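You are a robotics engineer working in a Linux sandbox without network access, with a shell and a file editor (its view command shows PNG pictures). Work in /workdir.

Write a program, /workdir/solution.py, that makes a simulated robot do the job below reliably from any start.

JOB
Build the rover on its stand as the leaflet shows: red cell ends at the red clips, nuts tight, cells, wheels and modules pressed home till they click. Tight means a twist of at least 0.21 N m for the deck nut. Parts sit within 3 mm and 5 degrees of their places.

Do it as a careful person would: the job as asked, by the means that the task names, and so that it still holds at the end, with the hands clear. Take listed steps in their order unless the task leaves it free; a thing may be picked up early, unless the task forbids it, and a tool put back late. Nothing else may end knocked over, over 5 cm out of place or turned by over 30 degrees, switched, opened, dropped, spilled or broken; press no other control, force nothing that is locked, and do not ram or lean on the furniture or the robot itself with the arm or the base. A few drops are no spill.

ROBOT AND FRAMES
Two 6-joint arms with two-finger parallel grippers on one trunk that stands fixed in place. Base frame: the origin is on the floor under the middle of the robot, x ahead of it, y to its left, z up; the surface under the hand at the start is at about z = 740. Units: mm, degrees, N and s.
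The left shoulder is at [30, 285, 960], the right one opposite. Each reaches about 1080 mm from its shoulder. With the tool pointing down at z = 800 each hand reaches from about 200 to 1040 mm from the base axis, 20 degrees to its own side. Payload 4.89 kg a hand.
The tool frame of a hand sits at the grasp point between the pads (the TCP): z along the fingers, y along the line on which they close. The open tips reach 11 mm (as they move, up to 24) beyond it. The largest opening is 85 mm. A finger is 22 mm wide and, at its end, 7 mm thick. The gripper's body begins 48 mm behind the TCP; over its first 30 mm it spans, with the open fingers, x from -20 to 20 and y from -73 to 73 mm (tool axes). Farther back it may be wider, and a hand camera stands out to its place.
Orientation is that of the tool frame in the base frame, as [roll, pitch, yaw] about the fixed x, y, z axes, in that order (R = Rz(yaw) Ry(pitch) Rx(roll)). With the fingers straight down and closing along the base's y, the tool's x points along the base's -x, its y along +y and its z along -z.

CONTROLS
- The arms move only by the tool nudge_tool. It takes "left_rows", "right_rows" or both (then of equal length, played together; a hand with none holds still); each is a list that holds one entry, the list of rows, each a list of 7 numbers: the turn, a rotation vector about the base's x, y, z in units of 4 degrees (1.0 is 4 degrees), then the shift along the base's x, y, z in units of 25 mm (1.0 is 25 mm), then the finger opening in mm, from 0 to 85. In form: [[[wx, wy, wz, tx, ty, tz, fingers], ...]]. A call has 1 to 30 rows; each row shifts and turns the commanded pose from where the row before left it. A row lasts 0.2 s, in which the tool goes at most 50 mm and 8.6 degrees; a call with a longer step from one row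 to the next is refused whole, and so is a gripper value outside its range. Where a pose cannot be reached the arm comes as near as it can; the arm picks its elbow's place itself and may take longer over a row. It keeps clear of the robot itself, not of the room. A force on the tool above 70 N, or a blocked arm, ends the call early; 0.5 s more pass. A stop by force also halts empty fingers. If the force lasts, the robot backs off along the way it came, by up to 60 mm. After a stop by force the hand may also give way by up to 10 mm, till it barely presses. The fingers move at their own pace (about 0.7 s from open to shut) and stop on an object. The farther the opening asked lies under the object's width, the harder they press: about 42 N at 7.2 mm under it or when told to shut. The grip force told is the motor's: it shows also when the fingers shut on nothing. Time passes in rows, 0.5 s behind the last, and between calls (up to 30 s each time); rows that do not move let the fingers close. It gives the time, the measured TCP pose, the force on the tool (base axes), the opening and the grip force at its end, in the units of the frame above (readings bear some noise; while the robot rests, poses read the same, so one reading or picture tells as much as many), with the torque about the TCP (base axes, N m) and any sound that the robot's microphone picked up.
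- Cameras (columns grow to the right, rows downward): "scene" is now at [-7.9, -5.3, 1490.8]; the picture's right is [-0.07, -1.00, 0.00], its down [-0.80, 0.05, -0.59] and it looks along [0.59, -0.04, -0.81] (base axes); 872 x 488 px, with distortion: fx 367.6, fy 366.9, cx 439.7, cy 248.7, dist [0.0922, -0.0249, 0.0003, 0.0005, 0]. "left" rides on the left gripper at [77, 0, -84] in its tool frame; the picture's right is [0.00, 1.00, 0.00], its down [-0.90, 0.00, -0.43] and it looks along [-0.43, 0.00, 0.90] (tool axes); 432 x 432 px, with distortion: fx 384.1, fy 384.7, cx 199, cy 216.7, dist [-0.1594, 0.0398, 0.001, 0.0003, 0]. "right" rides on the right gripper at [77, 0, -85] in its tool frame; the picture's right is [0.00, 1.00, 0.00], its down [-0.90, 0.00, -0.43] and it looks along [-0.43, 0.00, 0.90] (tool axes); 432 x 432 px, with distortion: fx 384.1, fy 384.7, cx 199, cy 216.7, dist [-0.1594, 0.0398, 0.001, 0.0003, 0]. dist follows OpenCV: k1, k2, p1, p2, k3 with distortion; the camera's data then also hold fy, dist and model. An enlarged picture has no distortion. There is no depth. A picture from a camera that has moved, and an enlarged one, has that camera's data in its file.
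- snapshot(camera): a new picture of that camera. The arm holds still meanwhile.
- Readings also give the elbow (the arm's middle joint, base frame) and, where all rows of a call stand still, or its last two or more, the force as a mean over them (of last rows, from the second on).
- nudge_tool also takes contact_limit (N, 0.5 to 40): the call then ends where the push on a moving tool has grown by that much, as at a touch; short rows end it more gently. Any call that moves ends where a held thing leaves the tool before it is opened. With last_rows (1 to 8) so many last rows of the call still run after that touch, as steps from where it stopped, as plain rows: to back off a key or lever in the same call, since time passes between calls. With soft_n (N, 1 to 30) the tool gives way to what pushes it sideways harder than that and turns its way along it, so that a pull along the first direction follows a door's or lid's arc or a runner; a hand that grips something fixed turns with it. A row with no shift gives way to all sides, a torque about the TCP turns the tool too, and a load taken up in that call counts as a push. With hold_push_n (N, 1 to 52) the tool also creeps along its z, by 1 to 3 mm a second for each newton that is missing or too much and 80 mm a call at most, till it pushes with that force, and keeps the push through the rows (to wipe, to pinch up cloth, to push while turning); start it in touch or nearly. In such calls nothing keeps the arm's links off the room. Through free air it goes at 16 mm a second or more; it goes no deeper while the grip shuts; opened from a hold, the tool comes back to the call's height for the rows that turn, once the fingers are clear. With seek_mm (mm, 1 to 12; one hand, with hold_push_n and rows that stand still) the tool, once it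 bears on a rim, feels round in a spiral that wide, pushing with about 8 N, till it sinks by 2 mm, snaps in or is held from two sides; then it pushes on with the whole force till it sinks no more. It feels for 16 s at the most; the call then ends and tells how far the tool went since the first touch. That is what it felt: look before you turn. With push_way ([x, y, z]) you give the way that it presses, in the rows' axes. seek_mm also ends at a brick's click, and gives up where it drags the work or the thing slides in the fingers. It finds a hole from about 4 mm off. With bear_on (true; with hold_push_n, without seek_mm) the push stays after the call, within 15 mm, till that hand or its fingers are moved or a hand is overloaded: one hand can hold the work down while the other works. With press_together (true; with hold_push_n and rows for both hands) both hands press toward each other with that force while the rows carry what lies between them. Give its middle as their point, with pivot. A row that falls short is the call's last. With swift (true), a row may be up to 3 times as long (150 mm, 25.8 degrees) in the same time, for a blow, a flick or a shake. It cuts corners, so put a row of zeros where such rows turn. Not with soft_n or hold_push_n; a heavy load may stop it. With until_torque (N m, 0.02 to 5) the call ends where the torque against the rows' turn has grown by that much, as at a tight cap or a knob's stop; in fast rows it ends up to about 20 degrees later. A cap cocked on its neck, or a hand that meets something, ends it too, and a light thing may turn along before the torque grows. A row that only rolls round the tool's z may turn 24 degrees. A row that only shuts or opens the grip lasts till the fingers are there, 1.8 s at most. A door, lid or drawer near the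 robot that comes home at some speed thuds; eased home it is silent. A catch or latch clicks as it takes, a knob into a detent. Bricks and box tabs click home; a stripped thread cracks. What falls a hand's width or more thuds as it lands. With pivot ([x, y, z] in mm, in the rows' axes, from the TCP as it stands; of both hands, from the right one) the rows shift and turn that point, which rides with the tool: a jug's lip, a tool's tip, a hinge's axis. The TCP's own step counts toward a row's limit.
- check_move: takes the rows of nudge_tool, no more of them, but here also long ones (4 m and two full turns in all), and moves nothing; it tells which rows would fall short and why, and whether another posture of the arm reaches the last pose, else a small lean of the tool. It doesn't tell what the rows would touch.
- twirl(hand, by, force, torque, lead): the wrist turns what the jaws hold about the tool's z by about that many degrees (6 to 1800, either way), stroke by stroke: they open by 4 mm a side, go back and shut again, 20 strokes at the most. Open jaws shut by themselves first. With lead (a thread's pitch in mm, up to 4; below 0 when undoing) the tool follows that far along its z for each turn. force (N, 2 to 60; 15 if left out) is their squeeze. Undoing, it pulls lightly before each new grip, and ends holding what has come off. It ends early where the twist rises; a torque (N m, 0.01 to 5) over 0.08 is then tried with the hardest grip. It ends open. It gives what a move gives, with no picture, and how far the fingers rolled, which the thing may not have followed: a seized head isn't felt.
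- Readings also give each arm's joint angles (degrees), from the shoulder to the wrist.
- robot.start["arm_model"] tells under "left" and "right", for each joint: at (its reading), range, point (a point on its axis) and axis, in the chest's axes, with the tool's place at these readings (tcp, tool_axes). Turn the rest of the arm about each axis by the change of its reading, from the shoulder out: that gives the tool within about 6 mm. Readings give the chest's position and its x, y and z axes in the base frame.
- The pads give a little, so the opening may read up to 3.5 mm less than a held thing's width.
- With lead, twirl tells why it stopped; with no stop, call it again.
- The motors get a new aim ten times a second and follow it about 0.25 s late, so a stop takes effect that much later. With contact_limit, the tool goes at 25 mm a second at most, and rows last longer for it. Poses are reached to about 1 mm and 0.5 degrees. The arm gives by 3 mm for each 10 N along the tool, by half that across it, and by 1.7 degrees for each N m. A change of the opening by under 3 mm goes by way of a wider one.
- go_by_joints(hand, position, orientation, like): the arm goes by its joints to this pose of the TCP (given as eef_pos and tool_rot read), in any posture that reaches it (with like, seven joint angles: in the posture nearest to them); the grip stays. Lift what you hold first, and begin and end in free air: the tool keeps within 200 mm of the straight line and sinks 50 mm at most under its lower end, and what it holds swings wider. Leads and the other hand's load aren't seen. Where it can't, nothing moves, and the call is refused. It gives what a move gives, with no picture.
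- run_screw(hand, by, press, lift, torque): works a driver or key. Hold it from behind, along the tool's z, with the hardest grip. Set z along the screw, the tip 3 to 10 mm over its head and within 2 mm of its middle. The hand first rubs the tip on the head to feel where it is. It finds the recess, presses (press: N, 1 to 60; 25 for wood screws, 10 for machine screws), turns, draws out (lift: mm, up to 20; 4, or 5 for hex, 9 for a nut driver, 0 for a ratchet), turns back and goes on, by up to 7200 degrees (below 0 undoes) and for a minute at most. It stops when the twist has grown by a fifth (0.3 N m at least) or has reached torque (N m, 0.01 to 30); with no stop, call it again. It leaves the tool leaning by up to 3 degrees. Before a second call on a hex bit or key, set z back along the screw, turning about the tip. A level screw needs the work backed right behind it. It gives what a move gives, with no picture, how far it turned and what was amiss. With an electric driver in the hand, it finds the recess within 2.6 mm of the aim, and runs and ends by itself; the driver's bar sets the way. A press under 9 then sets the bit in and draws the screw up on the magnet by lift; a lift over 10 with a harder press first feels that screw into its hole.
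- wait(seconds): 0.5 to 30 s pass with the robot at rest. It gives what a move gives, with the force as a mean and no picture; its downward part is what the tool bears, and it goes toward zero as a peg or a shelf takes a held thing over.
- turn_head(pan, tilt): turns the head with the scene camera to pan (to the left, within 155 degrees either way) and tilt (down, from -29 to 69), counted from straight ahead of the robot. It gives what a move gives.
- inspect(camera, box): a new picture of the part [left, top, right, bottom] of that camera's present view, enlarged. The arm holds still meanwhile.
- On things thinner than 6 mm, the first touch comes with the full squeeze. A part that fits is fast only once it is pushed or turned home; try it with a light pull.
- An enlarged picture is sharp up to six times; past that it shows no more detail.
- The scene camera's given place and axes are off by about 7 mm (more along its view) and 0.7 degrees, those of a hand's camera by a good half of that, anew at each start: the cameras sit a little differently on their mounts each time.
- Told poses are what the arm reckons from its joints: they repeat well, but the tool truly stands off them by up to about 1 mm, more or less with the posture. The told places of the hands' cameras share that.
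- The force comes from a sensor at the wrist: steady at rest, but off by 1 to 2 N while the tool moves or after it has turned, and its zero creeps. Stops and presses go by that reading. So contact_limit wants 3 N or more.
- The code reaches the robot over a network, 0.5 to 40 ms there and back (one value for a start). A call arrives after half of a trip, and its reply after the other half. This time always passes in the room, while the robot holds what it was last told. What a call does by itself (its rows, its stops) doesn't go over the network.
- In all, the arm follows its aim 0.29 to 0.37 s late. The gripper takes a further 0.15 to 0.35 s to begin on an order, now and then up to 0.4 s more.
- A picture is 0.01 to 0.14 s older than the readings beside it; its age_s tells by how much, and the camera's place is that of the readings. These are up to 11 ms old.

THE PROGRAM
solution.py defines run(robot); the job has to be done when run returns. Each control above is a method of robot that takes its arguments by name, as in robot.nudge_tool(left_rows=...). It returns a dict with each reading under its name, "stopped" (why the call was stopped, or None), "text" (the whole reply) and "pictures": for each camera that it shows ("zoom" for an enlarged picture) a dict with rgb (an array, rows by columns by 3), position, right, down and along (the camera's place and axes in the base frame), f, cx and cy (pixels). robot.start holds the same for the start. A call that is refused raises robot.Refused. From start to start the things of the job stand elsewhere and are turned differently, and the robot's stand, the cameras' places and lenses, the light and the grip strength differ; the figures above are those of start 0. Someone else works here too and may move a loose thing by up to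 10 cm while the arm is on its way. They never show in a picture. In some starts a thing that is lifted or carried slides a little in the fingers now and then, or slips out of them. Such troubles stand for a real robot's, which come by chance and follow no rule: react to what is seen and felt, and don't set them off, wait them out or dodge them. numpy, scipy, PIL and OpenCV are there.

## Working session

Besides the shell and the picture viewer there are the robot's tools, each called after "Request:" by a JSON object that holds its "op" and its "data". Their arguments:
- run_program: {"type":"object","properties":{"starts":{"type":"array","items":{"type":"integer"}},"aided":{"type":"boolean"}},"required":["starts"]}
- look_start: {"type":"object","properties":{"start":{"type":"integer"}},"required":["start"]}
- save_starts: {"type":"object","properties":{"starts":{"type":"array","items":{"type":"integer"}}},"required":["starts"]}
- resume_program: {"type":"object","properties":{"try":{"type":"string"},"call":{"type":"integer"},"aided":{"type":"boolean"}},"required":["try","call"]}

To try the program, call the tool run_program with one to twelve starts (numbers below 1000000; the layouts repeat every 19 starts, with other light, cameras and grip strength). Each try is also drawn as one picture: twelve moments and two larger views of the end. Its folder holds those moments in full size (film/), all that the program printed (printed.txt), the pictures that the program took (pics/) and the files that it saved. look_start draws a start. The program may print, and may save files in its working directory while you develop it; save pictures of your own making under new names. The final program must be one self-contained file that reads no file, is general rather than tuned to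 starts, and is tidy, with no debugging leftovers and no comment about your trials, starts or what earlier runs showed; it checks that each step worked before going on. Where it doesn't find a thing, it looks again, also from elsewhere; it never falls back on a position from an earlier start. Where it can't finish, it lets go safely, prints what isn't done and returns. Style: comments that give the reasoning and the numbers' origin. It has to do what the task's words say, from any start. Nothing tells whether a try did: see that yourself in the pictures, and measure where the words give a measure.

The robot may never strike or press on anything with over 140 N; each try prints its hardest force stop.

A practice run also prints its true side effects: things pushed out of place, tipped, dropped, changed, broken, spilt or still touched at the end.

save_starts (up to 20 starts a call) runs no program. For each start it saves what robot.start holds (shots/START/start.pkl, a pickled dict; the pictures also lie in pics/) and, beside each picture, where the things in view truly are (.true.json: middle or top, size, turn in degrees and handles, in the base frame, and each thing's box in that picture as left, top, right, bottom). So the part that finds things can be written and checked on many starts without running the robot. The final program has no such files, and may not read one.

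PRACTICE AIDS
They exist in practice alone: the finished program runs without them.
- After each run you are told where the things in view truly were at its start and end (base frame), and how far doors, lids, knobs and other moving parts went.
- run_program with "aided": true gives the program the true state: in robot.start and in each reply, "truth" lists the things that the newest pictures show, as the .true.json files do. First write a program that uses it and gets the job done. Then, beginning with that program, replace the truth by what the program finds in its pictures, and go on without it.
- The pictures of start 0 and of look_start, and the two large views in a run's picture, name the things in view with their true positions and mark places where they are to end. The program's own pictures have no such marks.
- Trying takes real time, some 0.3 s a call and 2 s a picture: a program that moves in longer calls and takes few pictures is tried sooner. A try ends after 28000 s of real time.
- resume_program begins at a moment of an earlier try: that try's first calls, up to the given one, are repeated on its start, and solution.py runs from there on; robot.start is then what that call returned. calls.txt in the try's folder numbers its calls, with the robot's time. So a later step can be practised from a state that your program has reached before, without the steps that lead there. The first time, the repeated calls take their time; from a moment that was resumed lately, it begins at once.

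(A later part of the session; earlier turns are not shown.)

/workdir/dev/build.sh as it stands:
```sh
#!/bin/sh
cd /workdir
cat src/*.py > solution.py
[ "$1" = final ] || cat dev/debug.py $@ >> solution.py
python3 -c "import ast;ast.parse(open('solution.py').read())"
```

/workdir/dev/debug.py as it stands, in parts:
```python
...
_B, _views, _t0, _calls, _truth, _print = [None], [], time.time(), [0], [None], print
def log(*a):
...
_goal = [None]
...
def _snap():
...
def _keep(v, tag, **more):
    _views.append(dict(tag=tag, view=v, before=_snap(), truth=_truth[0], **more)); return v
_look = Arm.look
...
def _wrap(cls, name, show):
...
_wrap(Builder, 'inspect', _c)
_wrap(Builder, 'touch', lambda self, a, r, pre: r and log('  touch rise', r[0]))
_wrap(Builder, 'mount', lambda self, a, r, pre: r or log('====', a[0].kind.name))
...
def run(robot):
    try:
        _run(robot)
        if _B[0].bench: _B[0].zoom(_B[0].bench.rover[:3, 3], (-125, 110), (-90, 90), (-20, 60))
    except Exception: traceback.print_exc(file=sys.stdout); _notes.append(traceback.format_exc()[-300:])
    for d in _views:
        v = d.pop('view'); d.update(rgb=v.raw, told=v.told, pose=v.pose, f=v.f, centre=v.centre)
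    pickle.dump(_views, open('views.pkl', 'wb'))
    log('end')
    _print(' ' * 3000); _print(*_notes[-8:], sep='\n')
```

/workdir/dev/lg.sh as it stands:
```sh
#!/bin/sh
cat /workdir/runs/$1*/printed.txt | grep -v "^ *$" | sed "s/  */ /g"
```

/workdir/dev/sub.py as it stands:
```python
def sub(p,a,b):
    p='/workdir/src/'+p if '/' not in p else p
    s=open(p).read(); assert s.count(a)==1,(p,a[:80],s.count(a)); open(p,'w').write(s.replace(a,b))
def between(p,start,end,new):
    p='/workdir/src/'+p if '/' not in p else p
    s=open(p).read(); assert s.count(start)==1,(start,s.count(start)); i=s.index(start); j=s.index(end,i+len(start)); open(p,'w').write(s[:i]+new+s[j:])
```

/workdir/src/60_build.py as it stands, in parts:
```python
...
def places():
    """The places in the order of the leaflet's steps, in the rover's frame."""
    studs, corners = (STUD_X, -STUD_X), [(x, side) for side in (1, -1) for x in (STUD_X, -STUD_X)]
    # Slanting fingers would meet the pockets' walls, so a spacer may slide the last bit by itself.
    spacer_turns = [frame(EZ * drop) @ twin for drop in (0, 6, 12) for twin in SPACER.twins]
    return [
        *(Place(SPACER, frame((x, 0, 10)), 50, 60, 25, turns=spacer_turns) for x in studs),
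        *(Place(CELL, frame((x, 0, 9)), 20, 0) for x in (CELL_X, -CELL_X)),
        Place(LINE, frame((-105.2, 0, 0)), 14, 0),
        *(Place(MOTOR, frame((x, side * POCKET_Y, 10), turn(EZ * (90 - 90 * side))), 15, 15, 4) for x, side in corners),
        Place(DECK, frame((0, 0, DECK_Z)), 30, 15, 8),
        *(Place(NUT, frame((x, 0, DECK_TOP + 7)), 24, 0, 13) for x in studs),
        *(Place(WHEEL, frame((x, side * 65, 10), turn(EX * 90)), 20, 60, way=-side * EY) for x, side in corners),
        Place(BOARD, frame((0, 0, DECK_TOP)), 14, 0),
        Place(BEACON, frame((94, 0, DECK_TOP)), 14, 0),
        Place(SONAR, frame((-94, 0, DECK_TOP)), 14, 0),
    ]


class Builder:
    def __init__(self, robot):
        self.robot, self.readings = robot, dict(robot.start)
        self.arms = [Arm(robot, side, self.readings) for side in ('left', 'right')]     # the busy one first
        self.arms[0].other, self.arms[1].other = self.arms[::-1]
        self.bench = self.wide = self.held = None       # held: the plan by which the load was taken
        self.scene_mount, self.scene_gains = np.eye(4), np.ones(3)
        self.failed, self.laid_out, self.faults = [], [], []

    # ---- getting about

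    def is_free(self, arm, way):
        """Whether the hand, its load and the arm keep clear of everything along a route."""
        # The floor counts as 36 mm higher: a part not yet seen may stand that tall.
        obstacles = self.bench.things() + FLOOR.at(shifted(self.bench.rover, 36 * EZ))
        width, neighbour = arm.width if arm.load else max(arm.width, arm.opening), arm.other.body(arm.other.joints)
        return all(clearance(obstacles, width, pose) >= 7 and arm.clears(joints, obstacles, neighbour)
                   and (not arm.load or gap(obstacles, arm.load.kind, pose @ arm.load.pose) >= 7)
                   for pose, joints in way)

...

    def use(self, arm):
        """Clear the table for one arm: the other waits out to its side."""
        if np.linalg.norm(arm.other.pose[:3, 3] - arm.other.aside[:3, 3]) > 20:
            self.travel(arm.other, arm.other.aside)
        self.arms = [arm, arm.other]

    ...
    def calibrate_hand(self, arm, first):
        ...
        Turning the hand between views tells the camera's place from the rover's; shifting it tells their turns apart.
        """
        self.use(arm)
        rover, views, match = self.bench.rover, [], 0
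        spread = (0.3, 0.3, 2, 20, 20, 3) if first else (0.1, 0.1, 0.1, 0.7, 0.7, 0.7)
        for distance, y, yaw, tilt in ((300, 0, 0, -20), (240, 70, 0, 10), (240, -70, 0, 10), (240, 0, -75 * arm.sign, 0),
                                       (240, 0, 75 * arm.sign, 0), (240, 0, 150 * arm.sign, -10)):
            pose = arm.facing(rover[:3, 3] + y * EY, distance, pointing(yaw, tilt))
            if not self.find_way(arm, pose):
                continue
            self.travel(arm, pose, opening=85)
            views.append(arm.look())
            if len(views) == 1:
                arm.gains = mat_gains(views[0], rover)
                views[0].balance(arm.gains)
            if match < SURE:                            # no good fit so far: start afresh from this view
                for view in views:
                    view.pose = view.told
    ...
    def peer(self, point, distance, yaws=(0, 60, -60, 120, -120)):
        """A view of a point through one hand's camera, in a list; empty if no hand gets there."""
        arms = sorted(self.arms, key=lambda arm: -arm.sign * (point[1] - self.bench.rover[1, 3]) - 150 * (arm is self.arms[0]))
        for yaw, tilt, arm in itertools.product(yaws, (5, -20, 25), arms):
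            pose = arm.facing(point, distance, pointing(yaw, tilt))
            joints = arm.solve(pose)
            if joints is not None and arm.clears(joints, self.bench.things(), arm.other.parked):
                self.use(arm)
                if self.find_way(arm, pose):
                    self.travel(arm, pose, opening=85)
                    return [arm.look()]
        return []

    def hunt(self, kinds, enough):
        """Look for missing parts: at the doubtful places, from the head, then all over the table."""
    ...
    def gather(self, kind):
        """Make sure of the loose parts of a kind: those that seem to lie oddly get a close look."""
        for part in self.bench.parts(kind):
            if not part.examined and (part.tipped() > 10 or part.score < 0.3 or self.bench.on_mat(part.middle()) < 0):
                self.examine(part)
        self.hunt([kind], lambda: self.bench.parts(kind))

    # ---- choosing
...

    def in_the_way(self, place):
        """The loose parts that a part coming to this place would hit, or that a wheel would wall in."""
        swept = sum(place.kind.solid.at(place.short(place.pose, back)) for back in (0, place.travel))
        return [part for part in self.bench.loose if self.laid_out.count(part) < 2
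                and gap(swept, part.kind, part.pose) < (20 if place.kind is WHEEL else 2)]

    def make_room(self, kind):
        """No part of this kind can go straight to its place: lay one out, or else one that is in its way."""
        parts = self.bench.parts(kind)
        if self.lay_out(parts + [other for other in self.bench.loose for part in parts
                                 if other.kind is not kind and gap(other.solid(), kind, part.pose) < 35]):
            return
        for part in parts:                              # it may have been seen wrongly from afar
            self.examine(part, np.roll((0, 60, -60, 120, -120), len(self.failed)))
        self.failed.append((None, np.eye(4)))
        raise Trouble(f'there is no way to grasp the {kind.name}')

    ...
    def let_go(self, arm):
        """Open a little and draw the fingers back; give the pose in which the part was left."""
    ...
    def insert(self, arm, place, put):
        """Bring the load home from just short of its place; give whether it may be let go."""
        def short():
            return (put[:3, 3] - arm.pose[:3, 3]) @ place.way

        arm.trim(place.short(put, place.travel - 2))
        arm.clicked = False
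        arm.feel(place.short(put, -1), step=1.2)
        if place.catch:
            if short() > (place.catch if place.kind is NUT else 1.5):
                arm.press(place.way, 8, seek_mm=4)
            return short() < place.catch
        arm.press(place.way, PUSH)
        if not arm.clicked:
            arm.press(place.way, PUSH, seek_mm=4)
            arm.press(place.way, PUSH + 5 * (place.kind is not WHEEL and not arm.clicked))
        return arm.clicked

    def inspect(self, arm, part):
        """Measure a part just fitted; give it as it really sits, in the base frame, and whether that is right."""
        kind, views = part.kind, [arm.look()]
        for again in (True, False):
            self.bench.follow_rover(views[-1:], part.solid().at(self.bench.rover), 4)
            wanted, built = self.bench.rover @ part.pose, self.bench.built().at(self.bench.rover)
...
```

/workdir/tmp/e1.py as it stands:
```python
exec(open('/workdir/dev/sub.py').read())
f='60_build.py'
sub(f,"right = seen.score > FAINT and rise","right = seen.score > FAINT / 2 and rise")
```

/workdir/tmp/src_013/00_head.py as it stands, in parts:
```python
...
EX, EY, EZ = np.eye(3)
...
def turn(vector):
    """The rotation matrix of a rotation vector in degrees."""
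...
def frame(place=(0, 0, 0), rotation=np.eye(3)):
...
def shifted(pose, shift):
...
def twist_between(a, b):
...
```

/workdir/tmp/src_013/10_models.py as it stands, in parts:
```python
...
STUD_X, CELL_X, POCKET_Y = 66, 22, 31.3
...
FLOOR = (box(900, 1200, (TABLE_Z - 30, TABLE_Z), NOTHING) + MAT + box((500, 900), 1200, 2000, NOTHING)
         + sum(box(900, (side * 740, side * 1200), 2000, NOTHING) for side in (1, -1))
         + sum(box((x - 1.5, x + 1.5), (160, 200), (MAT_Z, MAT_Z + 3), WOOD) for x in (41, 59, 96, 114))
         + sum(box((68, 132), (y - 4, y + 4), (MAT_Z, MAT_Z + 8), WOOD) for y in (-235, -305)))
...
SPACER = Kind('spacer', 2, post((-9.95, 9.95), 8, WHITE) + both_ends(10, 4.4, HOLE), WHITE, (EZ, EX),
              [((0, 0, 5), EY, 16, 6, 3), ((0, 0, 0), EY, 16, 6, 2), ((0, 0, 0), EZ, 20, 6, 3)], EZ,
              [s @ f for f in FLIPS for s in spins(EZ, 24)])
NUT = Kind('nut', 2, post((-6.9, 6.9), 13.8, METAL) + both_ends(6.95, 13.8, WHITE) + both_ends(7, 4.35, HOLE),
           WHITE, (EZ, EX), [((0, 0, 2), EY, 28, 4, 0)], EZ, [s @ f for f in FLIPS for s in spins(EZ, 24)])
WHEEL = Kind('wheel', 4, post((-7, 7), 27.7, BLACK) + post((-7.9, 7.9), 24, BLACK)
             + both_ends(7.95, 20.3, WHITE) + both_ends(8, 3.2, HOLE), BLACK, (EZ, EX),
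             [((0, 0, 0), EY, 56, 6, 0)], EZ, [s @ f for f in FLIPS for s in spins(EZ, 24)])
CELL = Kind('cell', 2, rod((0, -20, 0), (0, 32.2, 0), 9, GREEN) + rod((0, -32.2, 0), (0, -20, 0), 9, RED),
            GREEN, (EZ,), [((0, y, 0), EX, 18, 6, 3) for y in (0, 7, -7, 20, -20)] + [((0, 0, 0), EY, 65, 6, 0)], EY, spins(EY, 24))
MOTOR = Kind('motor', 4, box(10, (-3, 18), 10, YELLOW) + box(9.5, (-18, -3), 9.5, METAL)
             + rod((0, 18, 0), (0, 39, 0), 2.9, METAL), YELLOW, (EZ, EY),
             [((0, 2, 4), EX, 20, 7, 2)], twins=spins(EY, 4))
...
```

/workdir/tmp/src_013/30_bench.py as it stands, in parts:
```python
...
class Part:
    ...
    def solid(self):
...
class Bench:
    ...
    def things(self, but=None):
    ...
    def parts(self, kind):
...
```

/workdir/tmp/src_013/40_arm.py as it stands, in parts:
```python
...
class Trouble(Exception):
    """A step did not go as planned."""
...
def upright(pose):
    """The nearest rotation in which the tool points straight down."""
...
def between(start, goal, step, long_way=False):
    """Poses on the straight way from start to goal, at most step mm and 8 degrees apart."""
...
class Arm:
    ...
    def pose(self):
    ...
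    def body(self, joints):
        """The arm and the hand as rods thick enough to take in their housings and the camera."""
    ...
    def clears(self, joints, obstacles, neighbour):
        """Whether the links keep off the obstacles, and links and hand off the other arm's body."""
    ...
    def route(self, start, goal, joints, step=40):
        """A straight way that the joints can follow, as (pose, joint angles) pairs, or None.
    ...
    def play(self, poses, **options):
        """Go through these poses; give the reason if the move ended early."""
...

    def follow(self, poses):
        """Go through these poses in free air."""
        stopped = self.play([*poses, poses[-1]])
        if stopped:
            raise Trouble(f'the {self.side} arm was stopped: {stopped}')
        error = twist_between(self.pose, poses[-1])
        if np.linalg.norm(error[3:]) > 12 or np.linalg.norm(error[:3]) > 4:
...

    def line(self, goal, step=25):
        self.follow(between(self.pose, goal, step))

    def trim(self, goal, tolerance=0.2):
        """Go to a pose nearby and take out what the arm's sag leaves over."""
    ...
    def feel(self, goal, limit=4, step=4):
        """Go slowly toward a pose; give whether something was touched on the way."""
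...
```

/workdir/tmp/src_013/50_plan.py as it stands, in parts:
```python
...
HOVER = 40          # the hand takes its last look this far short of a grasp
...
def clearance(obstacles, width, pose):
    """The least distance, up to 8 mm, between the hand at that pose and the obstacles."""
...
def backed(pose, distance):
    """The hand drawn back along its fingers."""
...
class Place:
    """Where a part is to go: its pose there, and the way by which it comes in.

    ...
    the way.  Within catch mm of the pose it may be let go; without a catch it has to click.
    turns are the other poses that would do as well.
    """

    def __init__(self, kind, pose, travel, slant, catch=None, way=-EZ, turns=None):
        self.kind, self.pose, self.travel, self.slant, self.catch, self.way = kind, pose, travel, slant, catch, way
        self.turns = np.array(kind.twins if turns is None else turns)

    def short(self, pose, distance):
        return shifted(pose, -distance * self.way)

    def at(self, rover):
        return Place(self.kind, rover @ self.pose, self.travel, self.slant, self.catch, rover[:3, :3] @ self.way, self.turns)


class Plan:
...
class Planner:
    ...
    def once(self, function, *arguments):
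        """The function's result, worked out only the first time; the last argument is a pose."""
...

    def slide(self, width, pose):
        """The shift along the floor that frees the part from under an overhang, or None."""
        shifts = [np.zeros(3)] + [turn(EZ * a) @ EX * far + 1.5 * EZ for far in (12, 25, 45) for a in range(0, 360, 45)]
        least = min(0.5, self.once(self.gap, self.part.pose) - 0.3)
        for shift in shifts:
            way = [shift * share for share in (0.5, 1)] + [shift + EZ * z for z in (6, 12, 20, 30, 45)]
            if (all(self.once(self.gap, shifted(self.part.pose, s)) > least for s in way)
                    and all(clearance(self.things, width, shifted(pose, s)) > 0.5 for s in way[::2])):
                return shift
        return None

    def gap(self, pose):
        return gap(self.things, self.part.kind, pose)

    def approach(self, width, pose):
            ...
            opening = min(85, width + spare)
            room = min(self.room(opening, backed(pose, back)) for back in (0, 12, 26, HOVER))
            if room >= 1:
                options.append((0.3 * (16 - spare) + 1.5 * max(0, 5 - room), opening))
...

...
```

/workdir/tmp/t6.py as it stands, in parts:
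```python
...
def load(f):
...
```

```bash
cd /workdir && rm -rf tmp/src_014 && cp -r src tmp/src_014 && cat > tmp/p1.py <<'EOF'
exec(open('/workdir/dev/sub.py').read())
# --- places with ledges
sub('50_plan.py','''    turns are the other poses that would do as well.
    """

    def __init__(self, kind, pose, travel, slant, catch=None, way=-EZ, turns=None):
        self.kind, self.pose, self.travel, self.slant, self.catch, self.way = kind, pose, travel, slant, catch, way
        self.turns = np.array(kind.twins if turns is None else turns)
''','''    turns are the other poses that would do as well.  Each ledge is (height, direction): a part that
    stops higher than that sits on a wall, and is off along that direction.
    """

    def __init__(self, kind, pose, travel, slant, catch=None, way=-EZ, turns=None, ledges=()):
        self.kind, self.pose, self.travel, self.slant, self.catch, self.way = kind, pose, travel, slant, catch, way
        self.turns, self.ledges = np.array(kind.twins if turns is None else turns), ledges
''')
sub('50_plan.py','''        return Place(self.kind, rover @ self.pose, self.travel, self.slant, self.catch, rover[:3, :3] @ self.way, self.turns)
''','''        return Place(self.kind, rover @ self.pose, self.travel, self.slant, self.catch, rover[:3, :3] @ self.way,
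                     self.turns, [(height, rover[:3, :3] @ across) for height, across in self.ledges])
''')
sub('60_build.py','''    return [
        *(Place(SPACER''','''    # A pocket's side walls are 9 mm high and its end walls 6; a cell meets its end clips 12 mm short
    # of home and its side clips, which give, at 6.
    walls, clips = ((7.7, EX), (3, EY)), ((9, EY),)
    return [
        *(Place(SPACER''')
sub('60_build.py',"Place(CELL, frame((x, 0, 9)), 20, 0)","Place(CELL, frame((x, 0, 9)), 20, 0, ledges=clips)")
sub('60_build.py',"turn(EZ * (90 - 90 * side))), 15, 15, 4) for x, side in corners),","turn(EZ * (90 - 90 * side))), 15, 15, 4, ledges=walls)\n          for x, side in corners),")
sub('60_build.py','''        arm.feel(place.short(put, -1), step=1.2)
        if place.catch:
            if short() > (place.catch if place.kind is NUT else 1.5):
''','''        arm.feel(place.short(put, -1), step=1.2)
        for height, across in place.ledges:
            # Pressing would wedge it and a spiral drags the loose chassis along, so lift it and try
            # beside, in steps under the 0.8 mm of play.
            aims = [shifted(put, offset * across) for offset in (0.55, -0.55, 1.1, -1.1, 1.7, -1.7)]
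            while short() > height:
                if not aims:
                    return False
                put = aims.pop(0)
                above = place.short(put, short() + 1.8)
                arm.follow([place.short(arm.pose, 1.8), above])
                arm.trim(above, 0.15)
                arm.feel(place.short(put, -1), step=1.2)
        if place.catch:
            if short() > (place.catch if place.kind in (NUT, MOTOR) else 1.5):
''')
# --- travel
between('60_build.py','    def is_free(self','    def use(self','''    def is_free(self, arm, way, opening):
        """Whether the hand, its load and the arm keep clear of everything along a route."""
        # The floor counts as 36 mm higher: a part not yet seen may stand that tall.
        obstacles = self.bench.things() + FLOOR.at(shifted(self.bench.rover, 36 * EZ))
        neighbour = arm.other.body(arm.other.joints)
        # In steps of 10 mm no finger can pass through a stud unnoticed, even as it opens or shuts.
        poses = [pose for (a, _), (b, _) in zip(way, way[1:]) for pose in between(a, b, 10)]
        widths = np.linspace(arm.width, opening, int(abs(opening - arm.width) / 25 + 1.9))
        return (all(arm.clears(joints, obstacles, neighbour) for _, joints in way[1:])
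                and all(clearance(obstacles, width, pose) >= 7 for width in widths for pose in poses)
                and (not arm.load or all(gap(obstacles, arm.load.kind, pose @ arm.load.pose) >= 7 for pose in poses)))

    def find_way(self, arm, goal, opening):
        """Routes up, across and down to a pose, or None.

        A load is carried low, in case it slips; an empty hand that has far to go passes over everything.
        """
        start = arm.pose
        low = (20, 40, 60) if arm.load or np.linalg.norm(goal[:2, 3] - start[:2, 3]) < 30 else ()
        for height, detour in itertools.product((*low, 90, 120, 170, 240), (0, 1, 2)):
            corners = [shifted(pose, EZ * max(0, self.bench.rover[2, 3] + height - pose[2, 3])) for pose in (start, goal)]
            if detour == 1:                             # set the hand upright for the way across
                corners[1:1] = [frame(pose[:3, 3], upright(pose)) for pose in corners]
            if detour == 2:                             # go by the middle of the table
                middle = self.bench.rover[:3, 3] + (-60, 100 * arm.sign, height)
                corners.insert(1, frame(middle, upright(start)))
            legs, joints = [], arm.joints
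            for a, b in zip([start, *corners], [*corners, goal]):
                legs.append(arm.route(a, b, joints, 30))
                if legs[-1] is None:
                    break
                joints = legs[-1][-1][1]
            if legs[-1] and self.is_free(arm, sum(legs[1:-1], legs[0][-1:]), arm.width if opening is None else opening):
                return [[pose for pose, _ in leg] for leg in legs]
        return None

    def travel(self, arm, goal, opening=None):
        legs = self.find_way(arm, goal, opening)
        if not legs:
            raise Trouble(f'there is no free way for the {arm.side} arm')
        for number, leg in enumerate(legs):
            if number == 1 and opening is not None:
                arm.opening = opening
            if number == 1 or np.abs(twist_between(arm.pose, leg[-1])).max() > 2:
                # A load comes down gently: something may have fallen or been put where it is going.
                arm.follow(leg, **({'contact_limit': 8} if arm.load and leg is legs[-1] else {}))

''')
sub('60_build.py',"            if not self.find_way(arm, pose):\n","            if not self.find_way(arm, pose, 85):\n")
sub('60_build.py',"                if self.find_way(arm, pose):\n","                if self.find_way(arm, pose, 85):\n")
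between('40_arm.py','    def follow(self','    def line(self','''    def follow(self, poses, **options):
        """Go through these poses in free air."""
        for _ in range(2):
            stopped = self.play([*poses, poses[-1]], **options)
            if stopped:
                raise Trouble(f'the {self.side} arm was stopped: {stopped}')
            error = twist_between(self.pose, poses[-1])
            if np.linalg.norm(error[3:]) < 12 and np.linalg.norm(error[:3]) < 4:
                return
            # Rows count from the commanded pose, which is off the real one if the hand began by bearing on something.
            poses, options = between(self.pose, poses[-1], 10), {'contact_limit': 8}
        raise Trouble(f'the {self.side} arm fell short of its aim')

''')
# --- seek strays at once
sub('60_build.py','''        self.hunt([kind], lambda: self.bench.parts(kind))
''','''        # A part that has gone astray may lie in the way, even on the rover, so it is sought at once.
        astray, self.sought = [part.kind for part in self.bench.lost[self.sought:]], len(self.bench.lost)
        self.hunt([kind, *astray], lambda: self.bench.parts(kind) and not any(map(self.bench.missing, astray)))
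''')
sub('60_build.py',"        self.failed, self.laid_out, self.faults = [], [], []\n","        self.failed, self.laid_out, self.faults = [], [], []\n        self.sought = 0                                 # how many of the lost parts have been hunted for\n")
# --- wheel zones before the motors
between('60_build.py','    def in_the_way(self','    def make_room(','''    def in_the_way(self, place):
        """The loose parts that a part coming to this place would hit, or that a shaft or a wheel would wall in."""
        zones = [(place, 20 if place.kind is WHEEL else 2)]
        if place.kind is MOTOR:
            wheels = [other.at(self.bench.rover) for other in places() if other.kind is WHEEL]
            zones.append((min(wheels, key=lambda wheel: np.linalg.norm(wheel.pose[:3, 3] - place.pose[:3, 3])), 20))
        return [part for part in self.bench.loose if self.laid_out.count(part) < 2
                and any(gap(zone.kind.solid.at(zone.short(zone.pose, back)), part.kind, part.pose) < margin
                        for zone, margin in zones for back in (0, zone.travel))]

''')
between('50_plan.py','    def slide(self','    def gap(self','''    def slide(self, width, pose):
        """The shift along the floor that frees the part from under an overhang, or None."""
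        shifts = [np.zeros(3)] + [turn(EZ * a) @ EX * far + 1.5 * EZ for far in (12, 25, 45) for a in range(0, 360, 45)]
        for margin, shift in itertools.product((3, 0.5), shifts):
            least = min(margin, self.once(self.gap, self.part.pose) - 0.3)
            way = [shift * share for share in (0.5, 1)] + [shift + EZ * z for z in range(4, 60, 4)]
            if (all(self.once(self.gap, shifted(self.part.pose, s)) > least for s in way)
                    and all(clearance(self.things, width, shifted(pose, s)) > 0.5 for s in way[::2])):
                return shift
        return None

''')
sub('50_plan.py','''            room = min(self.room(opening, backed(pose, back)) for back in (0, 12, 26, HOVER))
''','''            way = [backed(pose, back) for back in (0, 12, 26, HOVER)]
            room = min(self.room(opening, at) for at in way + [shifted(way[-1], z * EZ) for z in (12, 25)])
''')
# debug: keep raw pictures only
sub('/workdir/dev/debug.py','''    _views.append(dict(tag=tag, view=v, before=_snap(), truth=_truth[0], **more)); return v''','''    _views.append(dict(tag=tag, rgb=v.raw, told=v.told, pose=v.pose, f=v.f, centre=v.centre, before=_snap(), truth=_truth[0], **more))
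    if tag == 'calibrate_hand' or len(_views) < 4: _views[-1]['view'] = v
    return v''')
sub('/workdir/dev/debug.py','''        v = d.pop('view'); d.update(rgb=v.raw, told=v.told, pose=v.pose, f=v.f, centre=v.centre)''','''        if 'view' in d: d['pose'] = d.pop('view').pose''')
sub('/workdir/dev/debug.py',"_wrap(Builder, 'touch'","""def _tr(self, a, r, pre):
    if r is None: return _calls[0]
    if _goal[0] is not None: log('    trim', _calls[0] - pre, 'calls, aim', a[0][:3,3] - _goal[0][:3,3], 'left', twist_between(a[0], self.pose))
_wrap(Arm, 'trim', _tr)
_wrap(Builder, 'touch'""")
EOF
python3 tmp/p1.py && dev/build.sh && cat dev/t_fake.py && dev/lg.sh 014_start45 | grep -nE "PRINT|====|search" | cut -c1-220 | head -30
```

```text
# kinematic dry run of the whole build on true/surveyed layouts: python3 dev/t_fake.py starts...
exec(open('/workdir/dev/load.py').read())
import os
NAME={'deck spacer':SPACER,'battery cell':CELL,'gear motor':MOTOR,'top deck':DECK,'deck nut':NUT,'rover wheel':WHEEL,'controller board':BOARD}
class R:
    Refused=KeyError
def play(self,poses,**o):
    j=self.joints
    for p in poses:
        j2=self.solve(p,j)
        if j2 is None: print('  !! unreachable',self.side,fmt(p)); break
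        j=j2
    R.t+=len(poses)*.2+.5
    r=self.readings; s=self.side; p=poses[-1]
    r[s+'_eef_pos']=p[:3,3]; r[s+'_tool_rot']=Rotation.from_matrix(p[:3,:3]).as_euler('xyz',degrees=True); r[s+'_joint angles']=np.insert(j,2,0)
    r[s+'_width']=self.opening+10 if (self.load or sys._getframe(2).f_code.co_name=='take' and self.opening==R.w-10) else self.opening
    if 'hold_push_n' in o: self.clicked=True
Arm.play=play; Arm.look=lambda s:None; Arm.call=lambda s,*a,**k:{'stopped':'twist'}
Bench.measure=lambda s,v,p:True; Bench.search=lambda s,v:None
Builder.sight=lambda s,a:s.bench.rover; Builder.touch=lambda s,a,p,r:0; Builder.inspect=lambda s,a,p:(p,True); Builder.hunt=lambda *a:None; Builder.examine=lambda *a:True
_take=Builder.take
def take(s,P):
    R.w=P.width; yaw=lambda T: round(np.degrees(np.arctan2(-T[1,0], -T[0,0])))
    if V or P.cost>9+P.place.slant/5 or P.place.travel==12: print(f'  {P.part.kind.name}{" RELAY"*(P.place.travel==12)} cost {P.cost:.1f} {P.arm.side} w{P.width} o{P.opening} lean {lean(P.pick):.0f}/{lean(P.put):.0f} yaw {yaw(P.pick)}/{yaw(P.put)} slide {P.slide.round(0)} at {apply(inverse(s.bench.rover),P.part.middle()).round()} tip {P.part.tipped():.0f}')
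    return _take(s,P)
Builder.take=take
V='-v' in sys.argv
def layout(s):
    f=sorted(glob.glob(f'/workdir/benches/{s%19}.pkl'))
    if f: return bench_from(pickle.load(open(f[0],'rb')))
    T=json.load(open(glob.glob(f'/workdir/shots/{s}/pics/*scene*.true.json')[0])); T=T if isinstance(T,list) else T['things']
    o=np.array([t['centre'] for t in T if 'motor' in t['name']]).mean(0)+(107.5,0,21)
    b=Bench(frame(o),frame((200,0,TABLE_Z),turn(EY*30)))
    for t in T:
        k=NAME.get(t['name'])
        if k:
            c=np.array(t['centre']); yaw={CELL:t['yaw']+90,MOTOR:0 if c[1]<o[1] else 180,DECK:t['yaw']+90,BOARD:t['yaw']+90}.get(k,0)
            b.loose.append(Part(k,k.resting(EZ,yaw,np.r_[c[:2],max(740,t['foot_top_z'][0])])))
    for k,x,y in((LINE,40,-130),(SONAR,0,300),(BEACON,-30,-330)): b.loose.append(Part(k,k.resting(EZ,40,o+(x,y,MAT_Z))))
    return b
def dry(s,b=None):
    r=R(); r.start=pickle.load(open(f'/workdir/shots/{s}/start.pkl','rb')); R.t=0; R.w=0; B=Builder(r); t=time.time()
    def prepare():
        B.raise_hands(); B.bench=b or layout(s)
        for arm in B.arms:
            arm.aside = frame((350, B.bench.rover[1, 3] + arm.sign * 500, 1050), pointing()); arm.parked = arm.body(arm.solve(arm.aside))
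    B.prepare=prepare; print('start',s); B.build(); print(f'  sim {R.t:.0f}s cpu {time.time()-t:.0f}s'); return B
if __name__=='__main__':
    for s in sys.argv[1:]:
        if s!='-v': dry(int(s))
def setup(s):
    r=R(); r.start=pickle.load(open(f'/workdir/shots/{s}/start.pkl','rb')); R.t=0; R.w=0; B=Builder(r); B.raise_hands(); B.bench=layout(s)
    for arm in B.arms:
        arm.aside = frame((350, B.bench.rover[1, 3] + arm.sign * 500, 1050), pointing()); arm.parked = arm.body(arm.solve(arm.aside))
    return B
16:[83 267s c32] v12 search 26.7s deck 0.60[ 102 -271 -17] motor 0.60[ -80 -163 -21] motor 0.59[-136 162 -22] motor 0.58[-135 -163 -21] motor 0.54[-80 163 -22] cell 0.55[ 59 245 -23] cell 0.48[132 134 -22] controller 0.3
17:[83 267s c32] ==== spacer
28:[161 477s c53] ==== spacer
38:[208 676s c74] ==== cell
44:[232 752s c85] PRINT cell: the left arm was stopped: stopped in row 1 (left hand): the held thing left the tool; the commanded pose is now the measured one
47:[240 779s c91] v20 search 0.0s MISSING ['cell']
55:[277 915s c114] ==== cell
56:[280 921s c116] v22 search 0.8s cell 0.49[ 7 146 -22] MISSING []
68:[322 1059s c138] ==== line sensor
78:[365 1178s c160] ==== motor
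90:[418 1331s c185] ==== motor
95:[440 1375s c196] PRINT motor: the left arm was stopped: stopped in row 1 (left hand): the held thing left the tool; the commanded pose is now the measured one
100:[454 1403s c202] v30 search 0.3s MISSING ['motor']
102:[475 1451s c211] PRINT motor: the right arm fell short of its aim
103:[478 1466s c213] PRINT motor: the right arm fell short of its aim
110:[501 1518s c223] v32 search 0.0s MISSING ['motor']
112:[522 1546s c232] PRINT motor: the right arm fell short of its aim
113:[526 1553s c234] PRINT motor: the right arm fell short of its aim
120:[555 1592s c244] v34 search 0.0s MISSING ['motor']
122:[575 1621s c253] PRINT motor: the left arm fell short of its aim
123:[578 1629s c255] PRINT motor: the left arm fell short of its aim
130:[602 1669s c265] v36 search 0.0s MISSING ['motor']
132:[624 1698s c274] PRINT motor: the left arm fell short of its aim
133:[624 1698s c274] PRINT FAILED no motor could be fitted
134:[628 1709s c276] PRINT recover failed the left arm fell short of its aim
135:[628 1709s c276] ==== motor
139:[637 1724s c279] v37 search 0.0s MISSING ['motor']
146:[669 1778s c301] PRINT motor: the motor sits too crooked in the fingers
152:[690 1810s c311] v41 search 0.0s MISSING ['motor']
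160:[729 1868s c333] ==== motor
```

```bash
cd /workdir && (OMP_NUM_THREADS=1 python3 dev/t_fake.py 0 1 2 3 4 5 6 7 8 9 > tmp/dry_a.txt 2>&1 &) ; dev/lg.sh 014_start45 | sed -n '38,54p;90,101p' | cut -c1-200; OMP_NUM_THREADS=1 python3 dev/show.py 014_start45 3 1 20 31 33 35 38 39 raw
```

```text
[208 676s c74] ==== cell
[208 676s c74] plan cell 0.8s cost 5.5 left w18 o34 lean 3/0 yaw 74/-90 mid [ 0. 0. 18.] slide [0. 0. 0.]
[214 691s c77] v19 measure cell True 0.63 at [130.4 133.5 -20.4] moved [-2.9 -0.7 1.7] tipped 3.6
[214 693s c77] v19 measure controller True 0.21 at [ 66.8 83.4 -19.8] moved [ 0.5 -0.4 0.7] tipped 2.39
[214 694s c77] plan cell 0.2s cost 5.6 left w18 o34 lean 4/0 yaw 77/-90 mid [ 0. 0. 18.] slide [0. 0. 0.]
[232 752s c85] nudge F [0.2 0.2 0.6] w 8.1 stopped in row 1 (left hand): the held thing left the tool :: 
[232 752s c85] PRINT cell: the left arm was stopped: stopped in row 1 (left hand): the held thing left the tool; the commanded pose is now the measured one
[236 767s c88] plan cell 0.1s cost 4.6 left w18 o34 lean 0/0 yaw 7/90 mid [ 0. 0. 18.] slide [0. 0. 0.]
[240 779s c91] v20 measure cell True 0.62 at [ 59.5 246.2 -21.7] moved [-0.8 1.4 0.8] tipped 1.23
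[240 779s c91] v20 search 0.0s MISSING ['cell']
[240 779s c91] plan cell 0.1s cost 4.6 left w18 o34 lean 1/0 yaw 7/90 mid [ 0. -0. 18.] slide [0. 0. 0.]
[256 834s c101] v21 sight cell w 17.7 score 0.48 load moved [-0.45 0.3 0.05] turned [ 0. 0.4 -0.2] rover [0.01 0.97 0.16]
[263 863s c106] nudge cont=4 off [ 0.24 -1.13 11.32] F [ 0. -1. -0.8] w 17.7 TOUCH :: 
[266 872s c107] nudge hold=9 off [ 0.04 -1.13 3.62] F [-0.7 -3.2 5.2] w 17.7 None :: 
[268 883s c109] nudge hold=9 seek=4 off [ 0.14 -1.23 1.92] F [ 0.5 -1.5 -0.7] w 17.7 stopped in row 6 (left hand): it sank and bears again, or is held from two sides :: the left tool went since the fi
[272 901s c111] nudge hold=9 off [ 0.44 -1.43 1.52] F [-2.3 1.7 8.3] w 17.7 None :: 
[273 908s c112] insert cell True off [ 0.44 -1.33 1.52]
[418 1331s c185] ==== motor
[418 1332s c185] plan motor 0.8s cost 7.6 left w20 o36 lean 2/0 yaw -89/-90 mid [ 8. -0. 24.] slide [0. 0. 0.]
[425 1349s c187] v29 measure motor True 0.6 at [-135. 163.7 -21. ] moved [-1. 2.3 -0.1] tipped 1.84
[425 1349s c187] plan motor 0.3s cost 7.7 left w20 o36 lean 2/0 yaw -90/-90 mid [ 8. 0. 24.] slide [0. 0. 0.]
[440 1375s c196] nudge F [-0.3 -0.6 -0.1] w 9.9 stopped in row 1 (left hand): the held thing left the tool :: 
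[440 1375s c196] PRINT motor: the left arm was stopped: stopped in row 1 (left hand): the held thing left the tool; the commanded pose is now the measured one
[444 1383s c199] plan motor 1.0s cost 9.0 right w20 o36 lean 0/0 yaw -90/90 mid [-9. -0. 24.] slide [0. 0. 0.]
[454 1401s c202] v30 measure motor True 0.72 at [ -80.6 -162.2 -20.8] moved [-0.3 1.2 0.1] tipped 0.07
[454 1402s c202] v30 measure motor True 0.66 at [-135.7 -161.9 -21. ] moved [-0.1 1.4 0. ] tipped 0.85
[454 1402s c202] v30 measure beacon True 0.45 at [ -90.5 -102.8 -18.2] moved [0.2 0.2 0. ] tipped 0.26
[454 1403s c202] v30 search 0.3s MISSING ['motor']
[454 1403s c202] plan motor 0.3s cost 8.3 right w20 o36 lean 0/0 yaw -90/90 mid [-8. 0. 24.] slide [0. 0. 0.]
```

View /workdir/tmp/v.png

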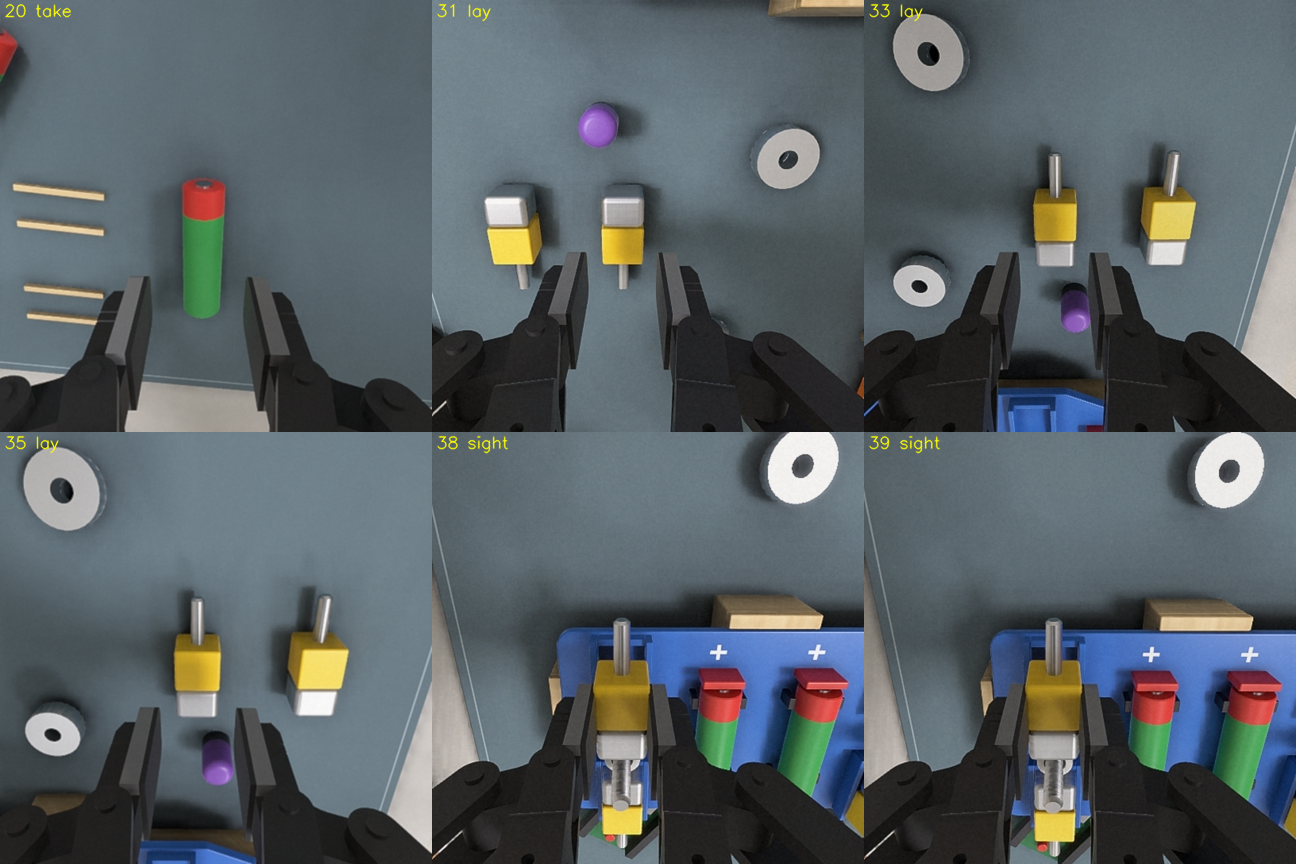

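```bash
cd /workdir && python3 - <<'EOF'
exec(open('/workdir/dev/sub.py').read())
sub('60_build.py',"        *(Place(CELL, frame((x, 0, 9)), 20, 0, ledges=clips) for x in (CELL_X, -CELL_X)),\n","        *(Place(CELL, frame((x, 0.5, 9)), 20, 0, ledges=clips) for x in (CELL_X, -CELL_X)),    # its red end has a nub\n")
EOF
OMP_NUM_THREADS=1 timeout 560 python3 dev/t_fake.py 10 11 12 13 14 15 16 17 18 > tmp/dry_b.txt 2>&1; cat tmp/dry_a.txt tmp/dry_b.txt | grep -vE "^  (wheel|spacer) cost" | cut -c1-150
```

```text
start 0
  deck RELAY cost 8.3 right w54 o70 lean 3/0 yaw -84/0 slide [0. 0. 0.] at [ 112. -167.  -17.] tip 3
  beacon RELAY cost 3.9 right w16 o32 lean 0/0 yaw 0/0 slide [0. 0. 0.] at [-44. -92. -19.] tip 0
The rover is built.
  sim 576s cpu 28s
start 1
  controller RELAY cost 6.3 left w44 o60 lean 0/0 yaw -67/0 slide [8. 8. 2.] at [ 86.  91. -20.] tip 0
The rover is built.
  sim 543s cpu 26s
start 2
  controller RELAY cost 5.6 right w56 o72 lean 0/0 yaw -85/0 slide [0. 0. 0.] at [-66.  85. -21.] tip 0
  beacon RELAY cost 5.6 right w16 o32 lean 15/15 yaw 0/0 slide [0. 0. 0.] at [-226. -306.  -29.] tip 0
The rover is built.
  sim 548s cpu 49s
start 3
The rover is built.
  sim 501s cpu 39s
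start 4
The rover is built.
  sim 503s cpu 26s
start 5
  sonar RELAY cost 3.7 right w46 o62 lean 0/0 yaw 59/0 slide [0. 0. 0.] at [-97.  92. -15.] tip 0
The rover is built.
  sim 515s cpu 28s
start 6
The rover is built.
  sim 489s cpu 26s
start 7
  controller RELAY cost 7.9 left w44 o60 lean 15/15 yaw 55/0 slide [ 0. 12.  2.] at [ 65.  84. -21.] tip 0
  sonar RELAY cost 4.0 left w46 o62 lean 0/0 yaw 56/0 slide [0. 0. 0.] at [-68.  92. -15.] tip 0
  beacon RELAY cost 4.0 right w16 o32 lean 0/0 yaw 0/0 slide [0. 0. 0.] at [ -90. -103.  -18.] tip 0
The rover is built.
  sim 571s cpu 31s
start 8
  controller RELAY cost 4.9 left w56 o72 lean 0/0 yaw -62/0 slide [0. 0. 0.] at [-98.  86. -21.] tip 0
  beacon RELAY cost 4.7 left w16 o32 lean 0/0 yaw -60/0 slide [0. 0. 0.] at [ 25. -83. -18.] tip 0
The rover is built.
  sim 547s cpu 28s
start 9
  cell RELAY cost 18.7 left w65 o81 lean 45/0 yaw -179/0 slide [0. 0. 0.] at [173. 185. -33.] tip 2
  line sensor RELAY cost 6.4 right w56 o72 lean 6/0 yaw 13/0 slide [0. 0. 0.] at [ 176. -266.  -31.] tip 84
line sensor: there is no way to grasp the line sensor
line sensor: there is no way to grasp the line sensor
line sensor: there is no way to grasp the line sensor
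line sensor: there is no way to grasp the line sensor
line sensor: there is no way to grasp the line sensor
line sensor: there is no way to grasp the line sensor
line sensor: there is no way to grasp the line sensor
Giving up: no line sensor could be fitted.  Not done: line sensor, motor, motor, motor, motor, deck, nut, nut, wheel, wheel, wheel, wheel, controller,
  sim 196s cpu 13s
start 10
  beacon RELAY cost 3.7 right w16 o32 lean 14/15 yaw -30/0 slide [0. 0. 0.] at [-190. -214.  -19.] tip 2
  sonar cost 14.8 right w13 o19 lean 1/0 yaw -41/90 slide [0. 0. 0.] at [130.   9. -14.] tip 1
The rover is built.
  sim 512s cpu 35s
start 11
  cell RELAY cost 10.3 left w65 o81 lean 0/0 yaw 84/0 slide [0. 0. 0.] at [ 79.  74. -22.] tip 0
The rover is built.
  sim 527s cpu 34s
start 12
  sonar RELAY cost 5.1 right w46 o62 lean 0/0 yaw -85/0 slide [0. 0. 0.] at [ 19. 106. -14.] tip 0
  nut RELAY cost 4.8 right w28 o44 lean 0/0 yaw 0/0 slide [0. 0. 0.] at [ 33. -98. -24.] tip 0
The rover is built.
  sim 557s cpu 28s
start 13
  controller RELAY cost 5.3 right w44 o60 lean 0/0 yaw 60/0 slide [0. 0. 0.] at [ 99.  90. -21.] tip 0
  sonar RELAY cost 5.7 left w13 o29 lean 0/0 yaw -53/0 slide [0. 0. 0.] at [-45.  97. -14.] tip 0
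  beacon RELAY cost 3.3 right w16 o32 lean 0/0 yaw 0/0 slide [0. 0. 0.] at [-114.  -86.  -18.] tip 0
The rover is built.
  sim 570s cpu 34s
start 14
  spacer RELAY cost 4.9 left w16 o32 lean 15/15 yaw -5/0 slide [0. 0. 0.] at [-220.  289.  -34.] tip 90
The rover is built.
  sim 522s cpu 31s
start 15
  nut RELAY cost 3.7 right w28 o44 lean 0/0 yaw 75/0 slide [0. 0. 0.] at [-77. -77. -24.] tip 0
The rover is built.
  sim 523s cpu 27s
start 16
  controller RELAY cost 5.3 left w44 o60 lean 0/0 yaw -86/0 slide [0. 0. 0.] at [101.  89. -20.] tip 0
  nut RELAY cost 5.3 right w28 o44 lean 0/0 yaw -30/0 slide [0. 0. 0.] at [ 20. -97. -24.] tip 0
The rover is built.
  sim 556s cpu 27s
start 17
  spacer RELAY cost 5.9 left w16 o32 lean 15/15 yaw -3/0 slide [0. 0. 0.] at [-219.  377.  -35.] tip 90
  nut RELAY cost 4.7 left w28 o44 lean 0/0 yaw -60/0 slide [0. 0. 0.] at [ 31. -85. -24.] tip 0
  sonar RELAY cost 17.4 right w46 o62 lean 45/45 yaw -4/-150 slide [0. 0. 0.] at [-237.   63.  -35.] tip 90
The rover is built.
  sim 599s cpu 34s
start 18
  cell RELAY cost 10.1 left w65 o81 lean 0/0 yaw 88/0 slide [0. 0. 0.] at [ 75.  76. -22.] tip 0
The rover is built.
  sim 526s cpu 31s
```

```bash
cd /workdir && dev/build.sh && cat > dev/fast.py <<'EOF'

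# dev: no twirling
def _tighten(self, arm, nut): self.let_go(arm)
Builder.tighten = _tighten
EOF
```

```text
(no output)
```

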